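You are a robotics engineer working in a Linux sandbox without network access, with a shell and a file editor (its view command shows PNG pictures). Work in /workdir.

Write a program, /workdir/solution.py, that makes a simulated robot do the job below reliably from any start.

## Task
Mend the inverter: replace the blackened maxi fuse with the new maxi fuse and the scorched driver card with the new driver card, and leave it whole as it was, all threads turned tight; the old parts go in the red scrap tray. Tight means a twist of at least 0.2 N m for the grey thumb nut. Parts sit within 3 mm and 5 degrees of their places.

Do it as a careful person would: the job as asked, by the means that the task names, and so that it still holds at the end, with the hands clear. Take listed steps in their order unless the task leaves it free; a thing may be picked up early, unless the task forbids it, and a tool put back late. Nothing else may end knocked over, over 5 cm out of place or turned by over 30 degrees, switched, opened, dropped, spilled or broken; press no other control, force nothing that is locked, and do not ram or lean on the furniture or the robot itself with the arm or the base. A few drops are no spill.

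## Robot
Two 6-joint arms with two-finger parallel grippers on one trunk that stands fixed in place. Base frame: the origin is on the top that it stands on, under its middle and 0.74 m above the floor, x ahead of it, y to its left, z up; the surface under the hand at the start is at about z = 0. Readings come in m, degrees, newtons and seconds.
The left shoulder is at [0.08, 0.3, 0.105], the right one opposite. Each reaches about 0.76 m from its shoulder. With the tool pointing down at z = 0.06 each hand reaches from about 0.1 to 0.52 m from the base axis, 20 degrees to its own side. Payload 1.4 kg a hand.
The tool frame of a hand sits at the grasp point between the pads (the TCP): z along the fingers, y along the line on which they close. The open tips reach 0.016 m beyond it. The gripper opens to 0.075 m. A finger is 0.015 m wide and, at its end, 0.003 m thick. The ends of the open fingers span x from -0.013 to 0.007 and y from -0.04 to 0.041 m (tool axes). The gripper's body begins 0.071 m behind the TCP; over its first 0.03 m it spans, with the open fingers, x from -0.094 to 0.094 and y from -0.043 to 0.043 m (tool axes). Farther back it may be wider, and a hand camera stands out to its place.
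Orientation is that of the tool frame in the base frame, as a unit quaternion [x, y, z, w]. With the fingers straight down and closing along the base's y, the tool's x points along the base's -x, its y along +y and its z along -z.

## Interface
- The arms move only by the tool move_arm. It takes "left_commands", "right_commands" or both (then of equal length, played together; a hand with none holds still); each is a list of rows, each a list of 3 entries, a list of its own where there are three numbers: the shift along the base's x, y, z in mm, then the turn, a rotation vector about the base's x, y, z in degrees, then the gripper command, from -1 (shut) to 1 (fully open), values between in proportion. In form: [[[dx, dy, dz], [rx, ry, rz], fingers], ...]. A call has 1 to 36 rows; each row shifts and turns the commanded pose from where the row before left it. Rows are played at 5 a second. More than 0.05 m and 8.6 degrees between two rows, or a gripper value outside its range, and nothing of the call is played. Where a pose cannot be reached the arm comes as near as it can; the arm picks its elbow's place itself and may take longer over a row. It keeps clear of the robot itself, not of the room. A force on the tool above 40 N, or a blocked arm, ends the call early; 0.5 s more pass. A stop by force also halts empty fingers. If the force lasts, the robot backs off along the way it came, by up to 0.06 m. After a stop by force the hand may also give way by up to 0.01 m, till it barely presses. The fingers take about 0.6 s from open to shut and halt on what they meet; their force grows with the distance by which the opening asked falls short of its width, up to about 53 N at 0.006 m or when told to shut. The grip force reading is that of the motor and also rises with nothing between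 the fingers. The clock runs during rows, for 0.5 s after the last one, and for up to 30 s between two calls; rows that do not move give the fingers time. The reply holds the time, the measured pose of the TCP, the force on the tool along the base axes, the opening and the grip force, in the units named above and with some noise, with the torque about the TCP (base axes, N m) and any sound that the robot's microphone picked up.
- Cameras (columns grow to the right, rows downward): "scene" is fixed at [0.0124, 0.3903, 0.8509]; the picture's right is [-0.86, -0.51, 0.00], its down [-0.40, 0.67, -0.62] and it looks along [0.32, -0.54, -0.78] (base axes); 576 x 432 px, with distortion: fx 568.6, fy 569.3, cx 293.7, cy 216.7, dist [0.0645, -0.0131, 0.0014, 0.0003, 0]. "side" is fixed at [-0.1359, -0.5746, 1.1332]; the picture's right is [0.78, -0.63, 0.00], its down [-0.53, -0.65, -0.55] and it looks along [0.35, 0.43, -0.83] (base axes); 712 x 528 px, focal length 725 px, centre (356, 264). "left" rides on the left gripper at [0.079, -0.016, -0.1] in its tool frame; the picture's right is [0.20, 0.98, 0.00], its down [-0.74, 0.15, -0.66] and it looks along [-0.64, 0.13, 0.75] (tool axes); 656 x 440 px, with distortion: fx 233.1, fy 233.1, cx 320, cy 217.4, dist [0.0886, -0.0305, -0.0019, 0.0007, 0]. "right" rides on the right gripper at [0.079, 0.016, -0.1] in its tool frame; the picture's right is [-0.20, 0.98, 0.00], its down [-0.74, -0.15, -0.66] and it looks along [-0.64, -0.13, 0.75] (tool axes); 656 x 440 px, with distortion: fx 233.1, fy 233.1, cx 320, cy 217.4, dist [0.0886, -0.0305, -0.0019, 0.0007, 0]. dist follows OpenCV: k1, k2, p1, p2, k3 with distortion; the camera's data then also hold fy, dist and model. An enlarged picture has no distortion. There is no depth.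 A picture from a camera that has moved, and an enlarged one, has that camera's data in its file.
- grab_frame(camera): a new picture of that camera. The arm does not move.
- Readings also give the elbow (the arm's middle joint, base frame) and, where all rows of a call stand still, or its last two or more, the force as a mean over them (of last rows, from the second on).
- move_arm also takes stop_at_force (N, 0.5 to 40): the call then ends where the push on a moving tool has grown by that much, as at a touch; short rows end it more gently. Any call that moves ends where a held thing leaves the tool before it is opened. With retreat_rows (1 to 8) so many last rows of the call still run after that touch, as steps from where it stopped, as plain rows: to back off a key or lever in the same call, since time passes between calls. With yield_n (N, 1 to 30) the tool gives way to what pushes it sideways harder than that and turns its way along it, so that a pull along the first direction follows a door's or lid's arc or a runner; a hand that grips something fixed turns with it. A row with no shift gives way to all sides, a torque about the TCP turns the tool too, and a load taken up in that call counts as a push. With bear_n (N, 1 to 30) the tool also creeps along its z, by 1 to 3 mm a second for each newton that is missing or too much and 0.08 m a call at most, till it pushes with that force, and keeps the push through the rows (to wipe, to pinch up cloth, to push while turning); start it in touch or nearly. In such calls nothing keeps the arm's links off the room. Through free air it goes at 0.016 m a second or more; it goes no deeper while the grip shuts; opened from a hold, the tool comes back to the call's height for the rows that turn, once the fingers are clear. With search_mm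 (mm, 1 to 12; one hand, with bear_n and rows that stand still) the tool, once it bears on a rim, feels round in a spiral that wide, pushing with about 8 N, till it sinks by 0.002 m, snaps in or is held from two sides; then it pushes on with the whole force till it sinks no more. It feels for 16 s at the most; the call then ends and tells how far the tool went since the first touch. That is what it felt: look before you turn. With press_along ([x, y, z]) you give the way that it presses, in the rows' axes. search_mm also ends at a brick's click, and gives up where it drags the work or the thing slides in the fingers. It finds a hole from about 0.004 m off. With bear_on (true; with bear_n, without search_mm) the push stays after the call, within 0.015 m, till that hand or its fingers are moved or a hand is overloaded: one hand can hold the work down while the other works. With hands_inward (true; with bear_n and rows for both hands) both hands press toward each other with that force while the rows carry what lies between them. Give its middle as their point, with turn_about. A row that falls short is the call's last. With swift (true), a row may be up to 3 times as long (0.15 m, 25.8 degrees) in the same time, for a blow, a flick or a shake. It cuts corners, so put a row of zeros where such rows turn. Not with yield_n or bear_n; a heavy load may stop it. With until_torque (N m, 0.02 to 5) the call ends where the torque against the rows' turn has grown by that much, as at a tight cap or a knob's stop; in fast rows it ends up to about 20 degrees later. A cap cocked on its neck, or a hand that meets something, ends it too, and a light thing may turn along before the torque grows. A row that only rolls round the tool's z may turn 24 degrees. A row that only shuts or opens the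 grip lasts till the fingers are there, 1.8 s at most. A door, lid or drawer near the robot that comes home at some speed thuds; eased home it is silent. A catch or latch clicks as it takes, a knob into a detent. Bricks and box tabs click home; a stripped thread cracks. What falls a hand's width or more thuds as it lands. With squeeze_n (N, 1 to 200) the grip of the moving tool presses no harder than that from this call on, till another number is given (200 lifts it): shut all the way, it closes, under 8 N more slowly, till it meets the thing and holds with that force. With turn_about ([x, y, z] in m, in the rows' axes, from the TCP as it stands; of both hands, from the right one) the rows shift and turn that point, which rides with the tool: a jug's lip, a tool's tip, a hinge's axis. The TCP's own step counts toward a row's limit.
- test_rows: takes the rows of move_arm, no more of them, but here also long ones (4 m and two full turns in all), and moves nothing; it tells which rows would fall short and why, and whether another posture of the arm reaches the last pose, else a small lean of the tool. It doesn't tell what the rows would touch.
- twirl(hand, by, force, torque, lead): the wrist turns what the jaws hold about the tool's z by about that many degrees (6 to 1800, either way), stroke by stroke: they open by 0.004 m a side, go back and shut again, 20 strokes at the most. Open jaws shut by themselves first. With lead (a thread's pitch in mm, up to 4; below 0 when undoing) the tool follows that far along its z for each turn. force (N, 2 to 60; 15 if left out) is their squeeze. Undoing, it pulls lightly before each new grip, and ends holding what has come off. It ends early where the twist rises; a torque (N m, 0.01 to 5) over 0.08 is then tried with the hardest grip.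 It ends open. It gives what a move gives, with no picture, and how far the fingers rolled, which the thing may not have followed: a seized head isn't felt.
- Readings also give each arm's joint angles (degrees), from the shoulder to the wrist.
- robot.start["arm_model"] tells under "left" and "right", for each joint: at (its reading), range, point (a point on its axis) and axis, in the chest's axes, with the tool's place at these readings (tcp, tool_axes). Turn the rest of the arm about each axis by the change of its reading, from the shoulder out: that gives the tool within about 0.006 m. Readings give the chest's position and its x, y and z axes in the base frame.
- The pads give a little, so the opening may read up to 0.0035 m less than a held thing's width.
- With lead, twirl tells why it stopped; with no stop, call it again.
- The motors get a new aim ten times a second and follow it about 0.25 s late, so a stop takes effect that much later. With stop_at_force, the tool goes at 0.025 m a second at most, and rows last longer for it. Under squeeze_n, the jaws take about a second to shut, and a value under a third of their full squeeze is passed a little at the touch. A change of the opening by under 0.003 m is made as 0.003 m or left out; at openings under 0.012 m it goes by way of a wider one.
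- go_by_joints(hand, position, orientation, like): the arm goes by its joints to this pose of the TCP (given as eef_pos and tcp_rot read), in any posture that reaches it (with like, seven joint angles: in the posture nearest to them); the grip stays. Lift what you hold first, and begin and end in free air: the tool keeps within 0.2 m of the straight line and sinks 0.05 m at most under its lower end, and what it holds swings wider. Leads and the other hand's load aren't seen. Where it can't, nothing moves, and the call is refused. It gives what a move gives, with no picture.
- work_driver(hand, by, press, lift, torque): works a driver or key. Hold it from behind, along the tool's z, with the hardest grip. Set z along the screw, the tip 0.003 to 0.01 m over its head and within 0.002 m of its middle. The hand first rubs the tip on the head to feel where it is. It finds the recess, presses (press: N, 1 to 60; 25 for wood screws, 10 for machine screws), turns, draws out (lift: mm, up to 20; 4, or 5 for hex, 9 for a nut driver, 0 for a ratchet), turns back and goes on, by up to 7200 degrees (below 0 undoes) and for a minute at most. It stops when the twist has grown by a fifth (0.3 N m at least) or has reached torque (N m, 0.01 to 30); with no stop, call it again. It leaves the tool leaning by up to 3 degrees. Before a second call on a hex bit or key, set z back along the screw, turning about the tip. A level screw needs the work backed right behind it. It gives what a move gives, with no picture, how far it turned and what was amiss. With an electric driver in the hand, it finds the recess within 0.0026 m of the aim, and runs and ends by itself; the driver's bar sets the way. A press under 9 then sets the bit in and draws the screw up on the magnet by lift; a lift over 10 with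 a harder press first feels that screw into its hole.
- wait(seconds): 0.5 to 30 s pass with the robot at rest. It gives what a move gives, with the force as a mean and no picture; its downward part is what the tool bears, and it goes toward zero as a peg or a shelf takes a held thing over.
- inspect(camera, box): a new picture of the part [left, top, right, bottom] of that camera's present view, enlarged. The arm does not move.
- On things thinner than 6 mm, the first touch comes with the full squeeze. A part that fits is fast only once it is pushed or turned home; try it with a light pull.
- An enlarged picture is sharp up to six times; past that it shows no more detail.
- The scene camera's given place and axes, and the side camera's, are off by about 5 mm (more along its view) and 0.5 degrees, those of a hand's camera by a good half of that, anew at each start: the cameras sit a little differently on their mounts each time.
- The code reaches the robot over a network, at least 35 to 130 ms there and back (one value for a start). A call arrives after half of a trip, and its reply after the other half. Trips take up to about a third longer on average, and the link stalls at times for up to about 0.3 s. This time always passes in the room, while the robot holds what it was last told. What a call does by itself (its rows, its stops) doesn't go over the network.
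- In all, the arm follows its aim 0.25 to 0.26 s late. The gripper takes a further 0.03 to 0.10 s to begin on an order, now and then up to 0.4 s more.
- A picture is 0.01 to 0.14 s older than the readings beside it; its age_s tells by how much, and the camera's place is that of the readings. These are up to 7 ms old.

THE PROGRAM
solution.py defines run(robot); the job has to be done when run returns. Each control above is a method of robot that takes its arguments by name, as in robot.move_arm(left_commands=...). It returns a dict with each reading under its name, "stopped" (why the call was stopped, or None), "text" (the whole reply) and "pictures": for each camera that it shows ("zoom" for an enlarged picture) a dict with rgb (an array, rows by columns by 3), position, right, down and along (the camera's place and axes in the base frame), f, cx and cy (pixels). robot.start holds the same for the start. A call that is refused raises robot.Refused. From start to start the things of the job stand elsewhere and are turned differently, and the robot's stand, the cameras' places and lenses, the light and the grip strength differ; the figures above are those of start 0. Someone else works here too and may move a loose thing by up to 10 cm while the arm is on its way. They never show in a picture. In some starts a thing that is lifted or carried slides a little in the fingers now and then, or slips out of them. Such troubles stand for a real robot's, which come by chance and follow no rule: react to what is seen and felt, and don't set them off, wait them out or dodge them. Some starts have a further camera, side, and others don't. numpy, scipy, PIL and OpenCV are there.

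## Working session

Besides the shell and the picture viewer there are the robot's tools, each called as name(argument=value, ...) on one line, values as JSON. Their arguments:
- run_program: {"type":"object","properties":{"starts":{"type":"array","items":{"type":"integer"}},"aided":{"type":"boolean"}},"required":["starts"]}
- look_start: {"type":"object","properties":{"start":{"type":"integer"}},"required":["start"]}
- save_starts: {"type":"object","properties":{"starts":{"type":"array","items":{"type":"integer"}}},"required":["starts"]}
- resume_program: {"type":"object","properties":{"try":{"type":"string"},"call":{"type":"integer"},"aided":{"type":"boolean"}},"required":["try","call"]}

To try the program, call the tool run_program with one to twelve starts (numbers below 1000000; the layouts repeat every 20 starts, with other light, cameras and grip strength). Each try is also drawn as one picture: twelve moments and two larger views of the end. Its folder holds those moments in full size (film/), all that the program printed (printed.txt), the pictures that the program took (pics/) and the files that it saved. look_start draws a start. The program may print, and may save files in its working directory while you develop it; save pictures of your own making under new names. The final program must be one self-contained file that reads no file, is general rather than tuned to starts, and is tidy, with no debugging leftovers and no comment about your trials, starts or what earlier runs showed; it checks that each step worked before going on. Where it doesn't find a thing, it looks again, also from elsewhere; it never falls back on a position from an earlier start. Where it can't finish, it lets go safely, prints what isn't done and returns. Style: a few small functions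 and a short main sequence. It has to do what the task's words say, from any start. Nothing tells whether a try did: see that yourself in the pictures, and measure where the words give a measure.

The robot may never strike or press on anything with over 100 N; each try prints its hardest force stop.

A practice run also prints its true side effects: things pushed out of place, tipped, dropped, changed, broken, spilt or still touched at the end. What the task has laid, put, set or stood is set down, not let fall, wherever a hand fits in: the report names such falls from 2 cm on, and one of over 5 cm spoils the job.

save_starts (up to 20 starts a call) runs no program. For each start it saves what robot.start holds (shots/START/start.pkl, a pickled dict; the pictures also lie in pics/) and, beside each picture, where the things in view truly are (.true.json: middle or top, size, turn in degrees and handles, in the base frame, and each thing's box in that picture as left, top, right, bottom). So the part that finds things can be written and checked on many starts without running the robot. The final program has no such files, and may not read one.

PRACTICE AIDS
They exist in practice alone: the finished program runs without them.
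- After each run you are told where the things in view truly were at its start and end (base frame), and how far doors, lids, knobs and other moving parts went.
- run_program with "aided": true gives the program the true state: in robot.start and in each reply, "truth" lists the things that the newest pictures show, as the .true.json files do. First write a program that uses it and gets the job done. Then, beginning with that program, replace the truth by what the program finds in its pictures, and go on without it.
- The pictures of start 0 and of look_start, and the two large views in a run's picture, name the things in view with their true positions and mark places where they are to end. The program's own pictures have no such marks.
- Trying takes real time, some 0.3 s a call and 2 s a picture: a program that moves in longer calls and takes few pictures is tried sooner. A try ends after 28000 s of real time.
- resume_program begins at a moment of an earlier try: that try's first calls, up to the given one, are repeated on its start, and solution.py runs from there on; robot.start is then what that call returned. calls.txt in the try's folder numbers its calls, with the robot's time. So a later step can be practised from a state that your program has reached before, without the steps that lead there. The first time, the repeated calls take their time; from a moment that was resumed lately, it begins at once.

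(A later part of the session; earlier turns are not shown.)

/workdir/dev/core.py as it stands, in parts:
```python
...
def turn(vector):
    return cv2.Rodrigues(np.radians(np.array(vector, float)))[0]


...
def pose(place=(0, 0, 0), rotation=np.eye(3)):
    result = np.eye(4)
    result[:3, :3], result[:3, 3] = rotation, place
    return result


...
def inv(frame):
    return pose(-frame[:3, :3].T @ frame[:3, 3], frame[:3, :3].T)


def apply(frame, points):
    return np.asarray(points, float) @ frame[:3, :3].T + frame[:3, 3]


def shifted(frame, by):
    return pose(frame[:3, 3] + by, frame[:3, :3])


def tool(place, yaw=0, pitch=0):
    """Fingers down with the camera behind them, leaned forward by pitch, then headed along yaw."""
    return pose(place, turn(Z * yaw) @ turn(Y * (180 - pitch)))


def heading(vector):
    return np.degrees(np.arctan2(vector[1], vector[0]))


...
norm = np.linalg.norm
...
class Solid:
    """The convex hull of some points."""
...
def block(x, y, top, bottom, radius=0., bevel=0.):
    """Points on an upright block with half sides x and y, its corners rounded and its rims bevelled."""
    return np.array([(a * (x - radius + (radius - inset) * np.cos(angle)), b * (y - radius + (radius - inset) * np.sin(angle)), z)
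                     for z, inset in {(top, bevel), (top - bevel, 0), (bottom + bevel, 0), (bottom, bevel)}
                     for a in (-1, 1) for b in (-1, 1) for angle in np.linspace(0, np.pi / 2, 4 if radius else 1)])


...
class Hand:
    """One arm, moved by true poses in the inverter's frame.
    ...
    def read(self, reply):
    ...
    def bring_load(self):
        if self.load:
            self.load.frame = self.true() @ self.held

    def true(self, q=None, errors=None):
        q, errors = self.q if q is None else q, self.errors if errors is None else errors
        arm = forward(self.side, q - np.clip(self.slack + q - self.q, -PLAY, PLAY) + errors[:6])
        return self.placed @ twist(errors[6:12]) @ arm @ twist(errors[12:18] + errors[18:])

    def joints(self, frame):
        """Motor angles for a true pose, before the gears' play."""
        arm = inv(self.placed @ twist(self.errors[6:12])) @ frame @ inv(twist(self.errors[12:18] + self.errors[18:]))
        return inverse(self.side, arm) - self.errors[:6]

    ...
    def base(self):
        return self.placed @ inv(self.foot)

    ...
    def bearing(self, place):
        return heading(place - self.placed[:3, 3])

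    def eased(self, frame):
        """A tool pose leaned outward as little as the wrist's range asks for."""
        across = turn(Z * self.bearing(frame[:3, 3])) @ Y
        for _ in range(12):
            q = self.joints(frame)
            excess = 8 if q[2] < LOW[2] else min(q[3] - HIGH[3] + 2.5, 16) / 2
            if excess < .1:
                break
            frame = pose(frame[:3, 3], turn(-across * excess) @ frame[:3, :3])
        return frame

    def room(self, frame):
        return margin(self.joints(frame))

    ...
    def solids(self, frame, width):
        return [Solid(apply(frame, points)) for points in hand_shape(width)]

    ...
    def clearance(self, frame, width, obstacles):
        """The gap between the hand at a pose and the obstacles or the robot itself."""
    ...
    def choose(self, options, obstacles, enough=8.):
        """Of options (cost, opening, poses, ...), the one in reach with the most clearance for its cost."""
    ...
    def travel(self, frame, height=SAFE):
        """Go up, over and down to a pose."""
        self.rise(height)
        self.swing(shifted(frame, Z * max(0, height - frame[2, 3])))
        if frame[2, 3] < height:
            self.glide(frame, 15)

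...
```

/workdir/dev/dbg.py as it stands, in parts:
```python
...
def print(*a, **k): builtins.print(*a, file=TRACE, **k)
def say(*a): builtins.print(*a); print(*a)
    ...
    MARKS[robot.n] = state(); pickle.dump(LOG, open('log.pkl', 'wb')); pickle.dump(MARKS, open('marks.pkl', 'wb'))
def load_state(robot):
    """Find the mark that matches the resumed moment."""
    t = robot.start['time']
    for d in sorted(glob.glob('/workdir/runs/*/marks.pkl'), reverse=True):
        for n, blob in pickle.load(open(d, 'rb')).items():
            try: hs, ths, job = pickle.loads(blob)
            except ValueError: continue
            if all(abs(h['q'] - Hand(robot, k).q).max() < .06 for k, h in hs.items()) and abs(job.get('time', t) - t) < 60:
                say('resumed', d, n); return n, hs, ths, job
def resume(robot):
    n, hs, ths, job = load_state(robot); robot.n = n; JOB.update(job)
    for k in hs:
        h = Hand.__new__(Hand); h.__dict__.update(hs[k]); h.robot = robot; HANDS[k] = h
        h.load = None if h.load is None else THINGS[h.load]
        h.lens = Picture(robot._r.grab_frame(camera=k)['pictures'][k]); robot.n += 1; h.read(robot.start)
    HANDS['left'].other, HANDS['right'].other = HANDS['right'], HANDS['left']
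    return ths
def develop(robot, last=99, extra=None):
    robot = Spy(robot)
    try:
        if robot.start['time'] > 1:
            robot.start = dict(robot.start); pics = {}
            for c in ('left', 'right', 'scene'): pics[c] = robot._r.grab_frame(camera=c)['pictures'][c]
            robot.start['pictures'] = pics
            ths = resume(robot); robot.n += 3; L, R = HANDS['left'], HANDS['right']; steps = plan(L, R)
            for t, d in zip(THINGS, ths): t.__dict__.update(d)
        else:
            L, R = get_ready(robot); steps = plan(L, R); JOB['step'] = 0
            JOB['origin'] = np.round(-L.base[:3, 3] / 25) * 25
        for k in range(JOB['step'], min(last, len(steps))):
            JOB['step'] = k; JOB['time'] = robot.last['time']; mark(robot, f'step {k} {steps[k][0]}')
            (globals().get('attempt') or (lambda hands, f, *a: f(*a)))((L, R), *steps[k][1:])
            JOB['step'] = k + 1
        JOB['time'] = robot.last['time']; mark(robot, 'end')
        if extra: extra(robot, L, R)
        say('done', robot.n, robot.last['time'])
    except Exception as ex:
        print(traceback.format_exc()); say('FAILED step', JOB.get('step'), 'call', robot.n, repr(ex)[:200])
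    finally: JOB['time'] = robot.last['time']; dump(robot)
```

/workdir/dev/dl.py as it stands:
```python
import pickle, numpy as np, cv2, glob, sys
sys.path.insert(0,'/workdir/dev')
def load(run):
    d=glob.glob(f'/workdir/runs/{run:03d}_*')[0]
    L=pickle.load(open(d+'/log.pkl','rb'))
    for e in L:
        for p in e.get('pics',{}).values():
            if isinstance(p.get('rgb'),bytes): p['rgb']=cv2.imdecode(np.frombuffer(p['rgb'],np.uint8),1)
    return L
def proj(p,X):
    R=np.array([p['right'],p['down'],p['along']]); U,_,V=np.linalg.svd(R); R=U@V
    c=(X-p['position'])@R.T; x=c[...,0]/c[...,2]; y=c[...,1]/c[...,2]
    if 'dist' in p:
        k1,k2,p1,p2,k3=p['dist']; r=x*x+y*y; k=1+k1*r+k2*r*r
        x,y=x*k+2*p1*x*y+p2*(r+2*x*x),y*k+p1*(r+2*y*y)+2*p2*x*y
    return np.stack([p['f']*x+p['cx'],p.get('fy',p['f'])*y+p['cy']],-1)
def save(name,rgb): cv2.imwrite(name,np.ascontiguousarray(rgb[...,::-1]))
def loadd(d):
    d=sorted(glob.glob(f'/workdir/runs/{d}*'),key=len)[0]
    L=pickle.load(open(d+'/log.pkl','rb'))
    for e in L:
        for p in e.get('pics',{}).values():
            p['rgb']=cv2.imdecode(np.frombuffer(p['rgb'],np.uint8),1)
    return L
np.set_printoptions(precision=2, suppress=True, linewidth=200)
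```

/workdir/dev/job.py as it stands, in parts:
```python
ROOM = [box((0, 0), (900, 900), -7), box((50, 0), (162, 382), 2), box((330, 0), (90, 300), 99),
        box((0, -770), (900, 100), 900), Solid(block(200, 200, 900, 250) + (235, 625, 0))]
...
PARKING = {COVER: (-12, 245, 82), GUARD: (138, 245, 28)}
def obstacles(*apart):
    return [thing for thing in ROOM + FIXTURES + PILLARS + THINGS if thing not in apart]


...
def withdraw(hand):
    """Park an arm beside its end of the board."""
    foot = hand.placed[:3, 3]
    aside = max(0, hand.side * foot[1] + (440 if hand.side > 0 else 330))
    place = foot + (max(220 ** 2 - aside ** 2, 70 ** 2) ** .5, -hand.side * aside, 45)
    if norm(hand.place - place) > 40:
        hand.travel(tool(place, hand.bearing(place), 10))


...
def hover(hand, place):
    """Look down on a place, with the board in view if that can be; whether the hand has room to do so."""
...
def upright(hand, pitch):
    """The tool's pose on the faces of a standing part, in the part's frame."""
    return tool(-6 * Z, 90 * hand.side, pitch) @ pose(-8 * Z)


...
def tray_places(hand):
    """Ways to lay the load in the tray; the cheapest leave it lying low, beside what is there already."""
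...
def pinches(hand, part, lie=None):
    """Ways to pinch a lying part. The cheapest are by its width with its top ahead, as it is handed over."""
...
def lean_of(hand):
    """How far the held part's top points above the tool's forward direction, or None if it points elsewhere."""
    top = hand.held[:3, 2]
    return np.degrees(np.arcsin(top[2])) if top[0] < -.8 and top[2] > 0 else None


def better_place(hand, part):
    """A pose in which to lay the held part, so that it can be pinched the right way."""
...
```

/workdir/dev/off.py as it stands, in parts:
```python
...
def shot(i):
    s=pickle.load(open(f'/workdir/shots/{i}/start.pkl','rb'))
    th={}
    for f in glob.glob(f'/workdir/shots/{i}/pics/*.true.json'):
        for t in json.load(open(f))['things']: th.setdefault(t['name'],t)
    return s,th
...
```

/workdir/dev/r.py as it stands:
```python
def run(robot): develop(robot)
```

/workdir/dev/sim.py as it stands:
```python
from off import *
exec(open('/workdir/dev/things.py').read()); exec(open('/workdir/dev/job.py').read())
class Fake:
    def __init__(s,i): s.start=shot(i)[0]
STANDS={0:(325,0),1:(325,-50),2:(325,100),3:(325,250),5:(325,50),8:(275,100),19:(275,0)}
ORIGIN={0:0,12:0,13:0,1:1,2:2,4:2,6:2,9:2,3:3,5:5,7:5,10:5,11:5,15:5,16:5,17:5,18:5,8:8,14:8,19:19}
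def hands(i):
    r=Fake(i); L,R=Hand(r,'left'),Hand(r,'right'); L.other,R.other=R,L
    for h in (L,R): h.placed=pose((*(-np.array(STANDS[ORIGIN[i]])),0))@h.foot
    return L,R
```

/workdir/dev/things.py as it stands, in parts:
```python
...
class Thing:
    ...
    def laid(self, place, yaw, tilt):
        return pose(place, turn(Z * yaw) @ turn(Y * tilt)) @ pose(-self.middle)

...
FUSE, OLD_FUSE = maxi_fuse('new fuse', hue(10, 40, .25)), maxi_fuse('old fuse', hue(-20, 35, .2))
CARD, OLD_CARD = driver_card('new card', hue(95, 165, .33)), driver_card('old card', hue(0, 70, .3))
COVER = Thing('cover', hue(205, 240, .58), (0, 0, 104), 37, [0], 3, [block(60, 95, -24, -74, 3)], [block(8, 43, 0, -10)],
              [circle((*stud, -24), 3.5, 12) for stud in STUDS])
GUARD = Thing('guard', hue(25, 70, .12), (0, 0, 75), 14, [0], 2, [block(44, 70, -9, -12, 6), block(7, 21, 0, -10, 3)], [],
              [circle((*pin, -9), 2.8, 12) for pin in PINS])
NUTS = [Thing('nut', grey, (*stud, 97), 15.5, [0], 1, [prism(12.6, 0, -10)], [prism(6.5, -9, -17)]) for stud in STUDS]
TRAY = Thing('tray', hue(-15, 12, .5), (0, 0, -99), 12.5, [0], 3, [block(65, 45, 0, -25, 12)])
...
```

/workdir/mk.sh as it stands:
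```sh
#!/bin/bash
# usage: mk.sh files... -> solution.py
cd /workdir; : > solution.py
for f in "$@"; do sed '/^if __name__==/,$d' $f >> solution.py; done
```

```bash
cd /workdir; export PYTHONPATH=$PYTHONPATH:/workdir/dev; cat > /tmp/a.py <<'E'
from sim import *
import time
COVER.frame=pose(PARKING[COVER]); GUARD.frame=pose(PARKING[GUARD])
for k,n in enumerate(NUTS): n.frame=pose((118,84-56*k,25))
class Stop(Exception): pass
def trav(h,f,height=0): h.q=h.joints(h.eased(f)); h.slack=0*h.q; h.bring_load(); h.last=(round(h.room(h.eased(f))),round(h.clearance(h.eased(f),75,ROOM[2:])))
Hand.travel=trav
for i in STANDS:
    L,R=hands(i); out=[]
    for h,y in ((L,260),(R,-470)):
        withdraw(h); out.append(('home',h.q[0].round(),h.last))
        for x, yaw in ((-20, 0), (30, 30), (-50, -30), (60, -30)): h.travel(tool((x,y,135),yaw)); out.append(h.last)
        h.travel(tool((0,-240*h.side,150),10*h.side)); out.append(h.last)
    print(i,*out)
for i in range(20):
    s,th=shot(i); o=np.r_[STANDS[ORIGIN[i]],0]; P=lambda k:1000*np.array(th[k].get('centre',th[k].get('top')))-o
    L,R=hands(i); TRAY.frame=pose((*P('red scrap tray')[:2],33),turn(Z*th['red scrap tray']['yaw'])); out=[]
    FUSE.frame=FUSE.laid(P('new maxi fuse'),th['new maxi fuse']['yaw'],-90); CARD.frame=CARD.laid(P('new driver card'),0,80)
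    t=time.time()
    for h,part,pitch in ((L,OLD_FUSE,12),(R,OLD_CARD,40)):
        h.load,h.held,h.width=part,inv(upright(h,pitch)),part.size[0]
        walls = [Solid(apply(TRAY.frame, block(*half, 0, -25) + side * np.array(middle))) for half, middle in (((3, 45), (63, 0, 0)), ((65, 3), (0, 43, 0))) for side in (-1, 1)]
        try:
            f=h.choose(tray_places(h), obstacles(TRAY, OLD_FUSE, OLD_CARD) + walls)[-1]; out.append((apply(f,part.middle).round().tolist(),round(h.gap),round(np.degrees(np.arccos(-(f@inv(h.held))[2,2])))))
        except Failed: out.append('NO')
        h.load=None; out.append(hover.__code__ and 0)
    print(i,*out,round(time.time()-t,1))
E
python3 /tmp/a.py
```

```text
0 ('home', np.float64(-8.0), (15, 26)) (10, 72) (9, 67) (10, 59) (6, 85) (6, 80) ('home', np.float64(-40.0), (15, 65)) (9, 100) (6, 125) (9, 81) (2, 87) (6, 80)
1 ('home', np.float64(-0.0), (15, 21)) (10, 77) (8, 67) (10, 68) (5, 85) (5, 79) ('home', np.float64(-60.0), (15, 65)) (7, 112) (4, 125) (8, 84) (2, 87) (6, 76)
2 ('home', np.float64(-36.0), (15, 28)) (10, 73) (8, 67) (10, 88) (6, 85) (6, 76) ('home', np.float64(-10.0), (15, 65)) (10, 74) (8, 113) (10, 63) (5, 89) (4, 83)
3 ('home', np.float64(-76.0), (16, 96)) (7, 78) (2, 58) (9, 99) (2, 86) (3, 112) ('home', np.float64(0.0), (15, 62)) (10, 75) (8, 87) (10, 99) (6, 102) (4, 110)
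5 ('home', np.float64(-21.0), (15, 20)) (10, 74) (9, 67) (10, 66) (7, 85) (6, 76) ('home', np.float64(-24.0), (15, 65)) (10, 84) (8, 125) (10, 74) (4, 87) (5, 79)
8 ('home', np.float64(-36.0), (15, -1)) (10, 50) (10, 67) (8, 69) (9, 85) (7, 59) ('home', np.float64(-10.0), (15, 65)) (10, 53) (10, 103) (9, 39) (9, 83) (6, 80)
19 ('home', np.float64(-8.0), (15, 26)) (10, 48) (10, 67) (9, 31) (9, 83) (7, 64) ('home', np.float64(-40.0), (15, 65)) (10, 97) (9, 125) (10, 67) (6, 91) (7, 64)
0 ([51.0, -170.0, 33.0], 8, 38) 0 ([89.0, -204.0, 35.0], 8, 41) 0 0.3
1 ([96.0, -225.0, 29.0], 8, 45) 0 ([96.0, -225.0, 35.0], 8, 41) 0 0.3
2 ([55.0, -148.0, 33.0], 8, 31) 0 ([55.0, -148.0, 35.0], 8, 41) 0 0.2
3 ([16.0, -174.0, 33.0], 8, 31) 0 ([16.0, -174.0, 35.0], 8, 41) 0 0.2
4 ([39.0, -167.0, 33.0], 8, 31) 0 ([39.0, -167.0, 35.0], 8, 41) 0 0.2
5 ([32.0, -241.0, 33.0], 8, 38) 0 ([32.0, -189.0, 35.0], 8, 41) 0 0.3
6 ([32.0, -189.0, 33.0], 8, 32) 0 ([32.0, -189.0, 35.0], 8, 41) 0 0.3
7 ([81.0, -180.0, 33.0], 8, 31) 0 ([73.0, -232.0, 35.0], 8, 41) 0 0.3
8 ([-0.0, -188.0, 33.0], 8, 31) 0 ([40.0, -220.0, 35.0], 8, 41) 0 0.3
9 ([38.0, -170.0, 33.0], 8, 31) 0 ([38.0, -170.0, 35.0], 8, 41) 0 0.2
10 ([72.0, -174.0, 33.0], 8, 31) 0 ([72.0, -174.0, 35.0], 8, 41) 0 0.3
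11 ([107.0, -165.0, 33.0], 8, 31) 0 ([59.0, -185.0, 35.0], 8, 41) 0 0.3
12 ([32.0, -241.0, 32.0], 8, 39) 0 ([32.0, -189.0, 35.0], 8, 41) 0 0.3
13 ([19.0, -181.0, 33.0], 8, 31) 0 ([65.0, -205.0, 35.0], 8, 41) 0 0.3
14 ([54.0, -203.0, 33.0], 8, 31) 0 ([106.0, -201.0, 35.0], 8, 41) 0 0.3
15 ([73.0, -175.0, 33.0], 8, 31) 0 ([73.0, -175.0, 35.0], 8, 41) 0 0.3
16 ([66.0, -181.0, 33.0], 8, 31) 0 ([110.0, -211.0, 35.0], 8, 41) 0 0.3
17 ([68.0, -205.0, 33.0], 8, 31) 0 ([68.0, -205.0, 35.0], 8, 41) 0 0.3
18 ([32.0, -241.0, 33.0], 8, 38) 0 ([32.0, -189.0, 35.0], 8, 41) 0 0.3
19 ([37.0, -173.0, 33.0], 8, 31) 0 ([89.0, -171.0, 35.0], 8, 41) 0 0.3
```

```bash
cd /workdir; export PYTHONPATH=$PYTHONPATH:/workdir/dev; sed -i 's/(440 if hand.side > 0 else 330)/(440 if hand.side > 0 else 285)/; s/max(220 \*\* 2 - aside/max(205 ** 2 - aside/' dev/job.py
cat > /tmp/a.py <<'E'
from sim import *
import time
COVER.frame=pose(PARKING[COVER]); GUARD.frame=pose(PARKING[GUARD])
for k,n in enumerate(NUTS): n.frame=pose((118,84-56*k,25))
def trav(h,f,height=0): h.q=h.joints(h.eased(f)); h.slack=0*h.q; h.bring_load(); h.last=(round(h.room(h.eased(f))),round(h.clearance(h.eased(f),30,obstacles(h.load))))
Hand.travel=trav
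for i in range(20):
    s,th=shot(i); o=np.r_[STANDS[ORIGIN[i]],0]; P=lambda k:1000*np.array(th[k].get('centre',th[k].get('top')))-o
    L,R=hands(i); TRAY.frame=pose((*P('red scrap tray')[:2],33),turn(Z*th['red scrap tray']['yaw'])); t=time.time(); line_=[]; gaps=[]
    for part,name in ((FUSE,'new maxi fuse'),(CARD,'new driver card')):
        out=''
        for yaw in range(0,360,45):
            FUSE.frame=FUSE.laid(P('new maxi fuse'),th['new maxi fuse']['yaw'],-90); CARD.frame=CARD.laid(P('new driver card'),0,80)
            tilt=part.tilts[yaw//45%len(part.tilts)]; part.frame=part.laid(P(name),yaw+180*(tilt>0),tilt); R.load=None
            try:
                for n in range(3):
                    w,(g,*_),size=R.choose(pinches(R,part),obstacles(part),6); R.load,R.held,R.width=part,inv(g)@part.frame,size
                    if lean_of(R) is not None: break
                    part.frame=better_place(R,part)
                out+=str(n)
                R.travel(R.base @ tool((175, -50, 120), 100, 30 + lean_of(R))); gaps.append(R.last)
                if part is FUSE and part.frame[2, 0] < 0: part.frame=part.frame@pose(rotation=turn(Z*180))
                options = [(abs(pitch - 12) / 10, 25, [part.frame @ shifted(upright(L, pitch), back * Z) for back in (0, 60)], pitch) for pitch in range(12, 37, 6)]
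                p=L.choose(options, obstacles(part))[-1]; g=part.frame@upright(L,p); gaps[-1]+=(round(L.room(g)),round(L.gap),p,round(L.clearance(g,25,R.solids(R.true(),R.width))))
            except Failed as ex: out+='LR'['right' in str(ex)]+' '
        line_.append(out)
    gaps=np.array([g for g in gaps if len(g)>2]); print(i,*line_,gaps.min(0),gaps.max(0),round(time.time()-t,1))
E
python3 /tmp/a.py
```

```text
0 11100110 R 1R 0R 1R 1 [36 55 21  8 12 -1] [44 62 22  8 12  2] 6.7
1 11100001 11001001 [36 42 21  8 12 -2] [44 54 22  8 12  2] 6.6
2 11110011 11100001 [36 68 21  8 12  0] [44 68 22  8 12  2] 6.4
3 11111000 11111000 [36 81 21  8 12  0] [44 82 22  8 12  2] 6.9
4 01100000 R R 1R 0R R R  [36 66 21  8 12 -4] [44 68 21  8 12  2] 2.5
5 01100000 11100001 [36 55 21  8 12 -4] [44 63 22  8 12  2] 3.1
6 11100000 11000001 [36 68 21  8 12 -1] [44 68 22  8 12  2] 2.9
7 01100000 11110100 [36 55 21  8 12 -4] [44 63 22  8 12  2] 3.7
8 01100000 01111010 [37 42 21  8 12 -4] [44 43 22  8 12  0] 4.0
9 11111111 11100000 [36 68 21  8 12 -1] [44 68 22  8 12  2] 8.6
10 11100110 R 1101101 [36 55 21  8 12 -1] [44 62 22  8 12  2] 6.4
11 11100011 11110110 [36 55 21  8 12 -3] [44 62 22  8 12  2] 10.0
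12 11100000 11000011 [36 55 21  8 12  0] [44 58 22  8 12  2] 3.2
13 11100100 R R 10R 101 [36 55 21  8 12 -4] [44 63 22  8 12  2] 3.9
14 01110000 11110011 [36 42 21  8 12 -4] [44 43 22  8 12  2] 3.2
15 11100000 11110111 [36 55 21  8 12 -3] [44 58 22  8 12  2] 5.5
16 11110011 11000001 [36 55 21  8 12 -1] [44 62 22  8 12  2] 7.8
17 11100000 11101001 [36 55 21  8 12 -4] [44 63 22  8 12  2] 3.4
18 11100010 11101011 [36 55 21  8 12 -2] [44 62 22  8 12  2] 8.2
19 01110010 1R 1R 1R 0R  [36 29 21  8 12 -1] [44 30 21  8 12  2] 3.2
```

```bash
cd /workdir; export PYTHONPATH=$PYTHONPATH:/workdir/dev; 
cat > /tmp/a.py <<'E'
from sim import *
for i in (0,4,10,13,19):
    s,th=shot(i); o=np.r_[STANDS[ORIGIN[i]],0]; P=lambda k:1000*np.array(th[k].get('centre',th[k].get('top')))-o
    L,R=hands(i); TRAY.frame=pose((*P('red scrap tray')[:2],33),turn(Z*th['red scrap tray']['yaw'])); FUSE.frame=TRAY.seat
    c=P('new driver card'); print(i,th['new driver card'],'r',norm((c-R.placed[:3,3])[:2]).round(),'bearing',R.bearing(c).round())
    for yaw in range(0,180,22):
        CARD.frame=CARD.laid(c,yaw+180,80); res=[]
        for n in (1,2,3):
            best=max((min(min(R.room(f) for f in fr[:n])-3,min(R.clearance(f,w,obstacles(CARD)) for f in fr[:n])),round(heading(fr[0][:3,1])-90),round(np.degrees(np.arcsin(-fr[0][2,0])))) for cost,w,fr,_ in pinches(R,CARD) if w<60)
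            res.append((round(best[0]),*best[1:]))
        print('  top heading',round(heading(CARD.frame[:3,2])),res)
E
python3 /tmp/a.py
```

```text
0 {'name': 'new driver card', 'centre': [0.181, -0.296, 0.007], 'size': [0.05, 0.012, 0.04], 'yaw': 58.0, 'tilt': 78, 'foot_top_z': [-0.006, 0.02], 'box': [390, 414, 416, 449]} r 121.0 bearing 2.0
  top heading 180 [(1, 90, 25), (1, 90, 25), (-1, 90, 15)]
  top heading -158 [(2, -248, -33), (2, -248, -33), (0, -68, 15)]
  top heading -136 [(5, -46, 15), (5, -46, 15), (4, -46, 15)]
  top heading -114 [(5, -114, -33), (4, 66, -22), (0, 66, 15)]
  top heading -92 [(3, 88, 0), (3, 88, 0), (-1, 88, 0)]
  top heading -70 [(3, -70, 0), (3, -70, 0), (0, -70, 15)]
  top heading -48 [(5, -48, 15), (5, -48, 15), (5, -48, 15)]
  top heading -26 [(5, 64, 0), (5, 64, 0), (1, 64, 15)]
  top heading -4 [(6, 86, 0), (6, 86, 0), (-1, -94, 0)]
4 {'name': 'new driver card', 'centre': [0.128, -0.208, 0.004], 'size': [0.05, 0.012, 0.04], 'yaw': 93.0, 'tilt': 80, 'foot_top_z': [-0.005, 0.013], 'box': [339, 148, 367, 173]} r 114.0 bearing 54.0
  top heading 180 [(9, 0, 0), (8, 0, 0), (-1, 0, 0)]
  top heading -158 [(3, -248, 0), (3, -248, 0), (1, -248, 15)]
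  top heading -136 [(3, -46, 0), (3, -46, 0), (-1, -226, 0)]
  top heading -114 [(3, -204, 0), (3, -204, 0), (-1, -24, 0)]
  top heading -92 [(3, -2, 0), (3, -2, 0), (2, -2, 15)]
  top heading -70 [(9, -250, 0), (8, -250, -12), (-1, -250, 0)]
  top heading -48 [(8, -228, 0), (7, -228, -12), (-1, -228, 0)]
  top heading -26 [(9, -26, 0), (8, -26, -12), (-1, -26, 15)]
  top heading -4 [(9, -4, 0), (9, -4, 0), (3, -4, 15)]
10 {'name': 'new driver card', 'centre': [0.19, -0.225, 0.008], 'size': [0.05, 0.012, 0.04], 'yaw': 127.0, 'tilt': 78, 'foot_top_z': [-0.007, 0.023], 'box': [295, 149, 324, 172]} r 150.0 bearing 30.0
  top heading 180 [(8, 0, -12), (8, 0, -12), (-1, 0, -22)]
  top heading -158 [(9, 22, -12), (9, 22, -12), (-1, 22, -12)]
  top heading -136 [(3, 44, -12), (3, 44, -12), (0, -46, 15)]
  top heading -114 [(7, -204, 0), (7, -204, 0), (4, -24, 25)]
  top heading -92 [(5, -2, -12), (5, -2, -12), (4, -2, 0)]
  top heading -70 [(4, -70, 0), (4, -70, 0), (1, -250, 0)]
  top heading -48 [(4, -228, 0), (4, -228, 0), (3, -48, 15)]
  top heading -26 [(6, -206, -33), (6, -206, -33), (4, -26, 15)]
  top heading -4 [(5, -4, -12), (5, -4, -12), (4, -4, 0)]
13 {'name': 'new driver card', 'centre': [0.199, -0.272, 0.008], 'size': [0.05, 0.012, 0.04], 'yaw': -100.0, 'tilt': 96, 'foot_top_z': [0.0, 0.016], 'box': [324, 180, 352, 202]} r 142.0 bearing 11.0
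  top heading 180 [(6, 0, -22), (6, 0, -22), (-1, 0, -22)]
  top heading -158 [(4, 22, -22), (4, 22, -22), (-1, 22, -12)]
  top heading -136 [(3, 44, -12), (3, 44, -12), (-1, 44, -12)]
  top heading -114 [(4, -114, 0), (4, -114, 0), (3, 66, 15)]
  top heading -92 [(4, 88, 0), (4, 88, 0), (1, 88, 0)]
  top heading -70 [(4, -70, 0), (4, -70, 0), (1, -70, 0)]
  top heading -48 [(4, -228, 0), (4, -228, 0), (3, -48, 15)]
  top heading -26 [(4, -26, 0), (4, -26, 0), (4, -26, 0)]
  top heading -4 [(3, -4, -12), (3, -4, -12), (-1, -4, -12)]
19 {'name': 'new driver card', 'centre': [0.16, -0.229, 0.012], 'size': [0.05, 0.012, 0.04], 'yaw': -122.0, 'tilt': 94, 'foot_top_z': [0.0, 0.024], 'box': [419, 378, 453, 417]} r 123.0 bearing 35.0
  top heading 180 [(2, 90, 0), (2, 90, 0), (1, 90, 15)]
  top heading -158 [(2, -68, 0), (2, -68, 0), (0, -248, 0)]
  top heading -136 [(2, -46, 0), (2, -46, 0), (-1, -46, 0)]
  top heading -114 [(2, -204, 0), (2, -204, 0), (1, -24, 15)]
  top heading -92 [(8, 88, 0), (8, 88, 0), (2, 88, 15)]
  top heading -70 [(8, -250, 0), (8, -250, 0), (-1, -250, 15)]
  top heading -48 [(8, -228, 0), (8, -228, 0), (-1, -48, 15)]
  top heading -26 [(7, -26, 15), (7, -26, 15), (3, -26, 15)]
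  top heading -4 [(2, 86, 0), (2, 86, 0), (1, 86, 15)]
```

```bash
cd /workdir; export PYTHONPATH=$PYTHONPATH:/workdir/dev; sed -i 's/q\[3\] - HIGH\[3\] + 2.5, 16/q[3] - HIGH[3] + 3.5, 16/' dev/core.py; python3 /tmp/a.py | grep top | awk '{print $(NF-2)}' | tr '\n' ' '
./mk.sh dev/core.py dev/things.py dev/job.py dev/dbg.py dev/r.py
```

```text
121.0 (0, (0, (4, (0, (0, (0, (5, (1, (0, 114.0 (0, (1, (0, (0, (2, (0, (0, (0, (3, 150.0 (0, (0, (0, (4, (4, (1, (3, (4, (4, 142.0 (0, (0, (0, (3, (1, (1, (3, (4, (0, 123.0 (1, (0, (0, (1, (2, (0, (0, (3, (1, 
```

resume_program(try="019_start19", call=433, aided=true)

```text
start 19: the program ran to its end; ended at 691 s after 3 calls; force stops 0; side effects: none; picture: runs/020_start19/film.png
truly, at the start (base frame, m): inverter guard middle [0.275, 0.0, 0.069], turned -90.0 degrees; inverter cover middle [0.275, 0.0, 0.067], turned -90.0 degrees; new maxi fuse middle [0.064, -0.123, 0.005], turned 30.0 degrees; new driver card middle [0.16, -0.229, 0.012], turned -122.0 degrees; grey thumb nut middle [0.224, 0.086, 0.088], turned -90.0 degrees; grey thumb nut middle [0.326, 0.086, 0.088], turned -90.0 degrees; grey thumb nut middle [0.223, -0.086, 0.088], turned -90.0 degrees; grey thumb nut middle [0.326, -0.086, 0.088], turned -90.0 degrees; inv scrap top [0.338, -0.172, 0.012], turned -178.0 degrees; red scrap tray middle [0.338, -0.172, 0.021], turned -178.0 degrees; repair kit board middle [0.325, 0.0, 0.011], turned -90.0 degrees; inverter chassis middle [0.275, 0.006, 0.048], turned -90.0 degrees; inverter leaflet middle [0.593, 0.0, 0.133], turned -90.0 degrees
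truly, at the end (base frame, m): inverter guard middle [0.412, 0.245, 0.022], turned -90.0 degrees; inverter cover middle [0.258, 0.247, 0.045], turned -90.0 degrees; new maxi fuse middle [0.064, -0.123, 0.005], turned 30.0 degrees; new driver card middle [0.158, -0.228, 0.011], turned -120.0 degrees; grey thumb nut middle [0.391, 0.084, 0.017], turned -104.0 degrees; grey thumb nut middle [0.424, 0.056, 0.017], turned -116.0 degrees; grey thumb nut middle [0.391, -0.083, 0.017], turned -137.0 degrees; grey thumb nut middle [0.421, -0.059, 0.017], turned -118.0 degrees; blackened maxi fuse middle [0.251, 0.03, 0.038], turned -90.0 degrees; scorched driver card middle [0.253, -0.024, 0.041], turned -90.0 degrees; inv scrap top [0.338, -0.172, 0.012], turned -178.0 degrees; repair kit board middle [0.325, 0.0, 0.011], turned -90.0 degrees; inverter chassis middle [0.275, 0.006, 0.048], turned -90.0 degrees; inverter leaflet middle [0.593, 0.0, 0.133], turned -90.0 degrees; red scrap tray middle [0.338, -0.172, 0.021], turned -178.0 degrees
FAILED step None call 0 TypeError('cannot unpack non-iterable NoneType object')
```

```bash
cd /workdir; export PYTHONPATH=$PYTHONPATH:/workdir/dev; cat runs/020_start19/trace.txt | tail -5; cat runs/020_start19/calls.txt | tail -5;  tail -3 runs/019_start19/calls.txt; python3 - <<'E'
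from off import *
for n,b in pickle.load(open('/workdir/runs/019_start19/marks.pkl','rb')).items():
    hs,ths,job=pickle.loads(b); print(n,job,hs['left']['q'],hs['right']['q'])
E
python3 - <<'E'
import glob,pickle
for d in sorted(glob.glob('/workdir/runs/*/marks.pkl'), reverse=True): print(d,end=' ')
E
```

```text
    n, hs, ths, job = load_state(robot); robot.n = n; JOB.update(job)
    ^^^^^^^^^^^^^^^
TypeError: cannot unpack non-iterable NoneType object

FAILED step None call 0 TypeError('cannot unpack non-iterable NoneType object')
432 688.4 s move_arm
433 690.4 s move_arm
434 690.5 s grab_frame
435 690.7 s grab_frame
436 690.8 s grab_frame
431 687.4 s move_arm
432 688.4 s move_arm
433 690.4 s move_arm
25 {'step': 0, 'origin': array([275.,  25.,  -0.]), 'time': 20.7} [10.9  10.13 88.19 81.77 89.65  0.46] [10.74 10.5  87.54 82.3  89.97  0.3 ]
45 {'step': 1, 'origin': array([275.,  25.,  -0.]), 'time': 40.8} [-24.8   -0.59  99.7   79.21  89.08   2.03] [ 31.67 -34.31 131.9   77.11  88.75  23.23]
118 {'step': 2, 'origin': array([275.,  25.,  -0.]), 'time': 174.1} [31.4  23.04 73.21 68.34 87.7   3.33] [-71.7  -11.03 108.07  69.4   89.36  -9.97]
198 {'step': 3, 'origin': array([275.,  25.,  -0.]), 'time': 310.1} [32.34 34.96 55.04 74.14 88.35  3.46] [-71.7  -11.03 108.07  69.4   89.36  -9.97]
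280 {'step': 4, 'origin': array([275.,  25.,  -0.]), 'time': 452.6} [-16.63   8.11  86.42  74.03  90.29   5.72] [34.52 18.92 78.46 62.32 88.51 -4.51]
386 {'step': 5, 'origin': array([275.,  25.,  -0.]), 'time': 620.4} [-17.98   4.93  91.63  74.05  90.39   5.85] [34.88 30.18 61.64 67.46 88.39 -4.79]
408 {'step': 6, 'origin': array([275.,  25.,  -0.]), 'time': 655.5} [ 12.89 -12.71 111.3   78.62  74.93 -73.55] [-73.43 -11.36 107.81  69.92  88.7  -11.72]
433 {'step': 7, 'origin': array([275.,  25.,  -0.]), 'time': 690.4} [  9.83  20.76  76.87  81.67  79.63 -76.85] [-73.43 -11.36 107.81  69.92  88.7  -11.72]
/workdir/runs/020_start19/marks.pkl /workdir/runs/019_start3/marks.pkl /workdir/runs/019_start2/marks.pkl /workdir/runs/019_start19/marks.pkl /workdir/runs/019_start1/marks.pkl /workdir/runs/018_start1/marks.pkl /workdir/runs/017_start0/marks.pkl /workdir/runs/016_start31/marks.pkl /workdir/runs/016_start25/marks.pkl /workdir/runs/016_start22/marks.pkl /workdir/runs/015_start38/marks.pkl /workdir/runs/015_start36/marks.pkl /workdir/runs/015_start31/marks.pkl /workdir/runs/015_start30/marks.pkl /workdir/runs/015_start29/marks.pkl /workdir/runs/015_start28/marks.pkl /workdir/runs/015_start26/marks.pkl /workdir/runs/015_start22/marks.pkl /workdir/runs/015_start21/marks.pkl /workdir/runs/015_start20/marks.pkl /workdir/runs/014_start19/marks.pkl /workdir/runs/013_start19/marks.pkl /workdir/runs/012_start4/marks.pkl /workdir/runs/012_start3/marks.pkl /workdir/runs/012_start19/marks.pkl /workdir/runs/012_start1/marks.pkl /workdir/runs/011_start5/marks.pkl /workdir/runs/011_start4/marks.pkl /workdir/runs/011_start12/marks.pkl /workdir/runs/011_start1/marks.pkl /workdir/runs/010_start4/marks.pkl /workdir/runs/009_start4/marks.pkl /workdir/runs/008_start4/marks.pkl 
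```

```bash
cd /workdir; python3 - <<'E'
s=open('dev/dbg.py').read()
a=s.index("def load_state"); b=s.index("def resume(")
s=s[:a]+'''def load_state(robot):
    """Find the mark that matches the resumed moment."""
    t = robot.start['time']; qs = {k: Hand(robot, k).q for k in ('left', 'right')}; found = []
    for d in sorted(glob.glob('/workdir/runs/*/marks.pkl'), reverse=True):
        for n, blob in pickle.load(open(d, 'rb')).items():
            try: hs, ths, job = pickle.loads(blob)
            except ValueError: continue
            if len(hs) == 2 and 'step' in job and job['step'] is not None and 'q' in hs['left']:
                found.append((max(abs(h['q'] - qs[k]).max() for k, h in hs.items()) + abs(job.get('time', 0) - t) / 20, d, n, hs, ths, job))
    miss, d, n, hs, ths, job = min(found, key=lambda f: f[0])
    say('resumed', d[14:], n, 'miss %.2f' % miss, 'time', t, job['time']); return n, hs, ths, job
'''+s[b:]
s=s.replace("JOB['origin'] = np.round(-L.base[:3, 3] / 25) * 25","JOB['origin'] = np.round((-L.base[:3, 3] - 25 * X) / 50) * 50 + 25 * X")
open('dev/dbg.py','w').write(s)
E
./mk.sh dev/core.py dev/things.py dev/job.py dev/dbg.py dev/r.py
```

```text
(no output)
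```

resume_program(try="019_start19", call=433, aided=true)

```text
start 19: the program ran to its end; ended at 922 s after 163 calls; force stops 0; side effects: inv fuse is still touched; picture: runs/021_start19/film.png
truly, at the start (base frame, m): inverter guard middle [0.275, 0.0, 0.069], turned -90.0 degrees; inverter cover middle [0.275, 0.0, 0.067], turned -90.0 degrees; new maxi fuse middle [0.064, -0.123, 0.005], turned 30.0 degrees; new driver card middle [0.16, -0.229, 0.012], turned -122.0 degrees; grey thumb nut middle [0.224, 0.086, 0.088], turned -90.0 degrees; grey thumb nut middle [0.326, 0.086, 0.088], turned -90.0 degrees; grey thumb nut middle [0.223, -0.086, 0.088], turned -90.0 degrees; grey thumb nut middle [0.326, -0.086, 0.088], turned -90.0 degrees; inv scrap top [0.338, -0.172, 0.012], turned -178.0 degrees; red scrap tray middle [0.338, -0.172, 0.021], turned -178.0 degrees; repair kit board middle [0.325, 0.0, 0.011], turned -90.0 degrees; inverter chassis middle [0.275, 0.006, 0.048], turned -90.0 degrees; inverter leaflet middle [0.593, 0.0, 0.133], turned -90.0 degrees
truly, at the end (base frame, m): inverter guard middle [0.412, 0.246, 0.022], turned -90.0 degrees; inverter cover middle [0.258, 0.247, 0.045], turned -90.0 degrees; new maxi fuse middle [0.251, 0.024, 0.05], turned -90.0 degrees; new driver card middle [0.158, -0.228, 0.011], turned -120.0 degrees; grey thumb nut middle [0.391, 0.084, 0.017], turned -104.0 degrees; grey thumb nut middle [0.424, 0.056, 0.017], turned -116.0 degrees; grey thumb nut middle [0.391, -0.083, 0.017], turned -137.0 degrees; grey thumb nut middle [0.421, -0.059, 0.017], turned -118.0 degrees; blackened maxi fuse middle [0.3, -0.188, 0.017], turned -41.0 degrees; scorched driver card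 middle [0.253, -0.024, 0.041], turned -90.0 degrees; inverter chassis middle [0.275, 0.007, 0.048], turned -90.0 degrees; repair kit board middle [0.325, 0.0, 0.011], turned -90.0 degrees; red scrap tray middle [0.338, -0.172, 0.021], turned -178.0 degrees; inverter leaflet middle [0.593, 0.0, 0.133], turned -90.0 degrees
resumed 019_start19/marks.pkl 433 miss 0.53 time 690.4 690.4
FAILED step 8 call 596 Failed('the new fuse does not go in')
```

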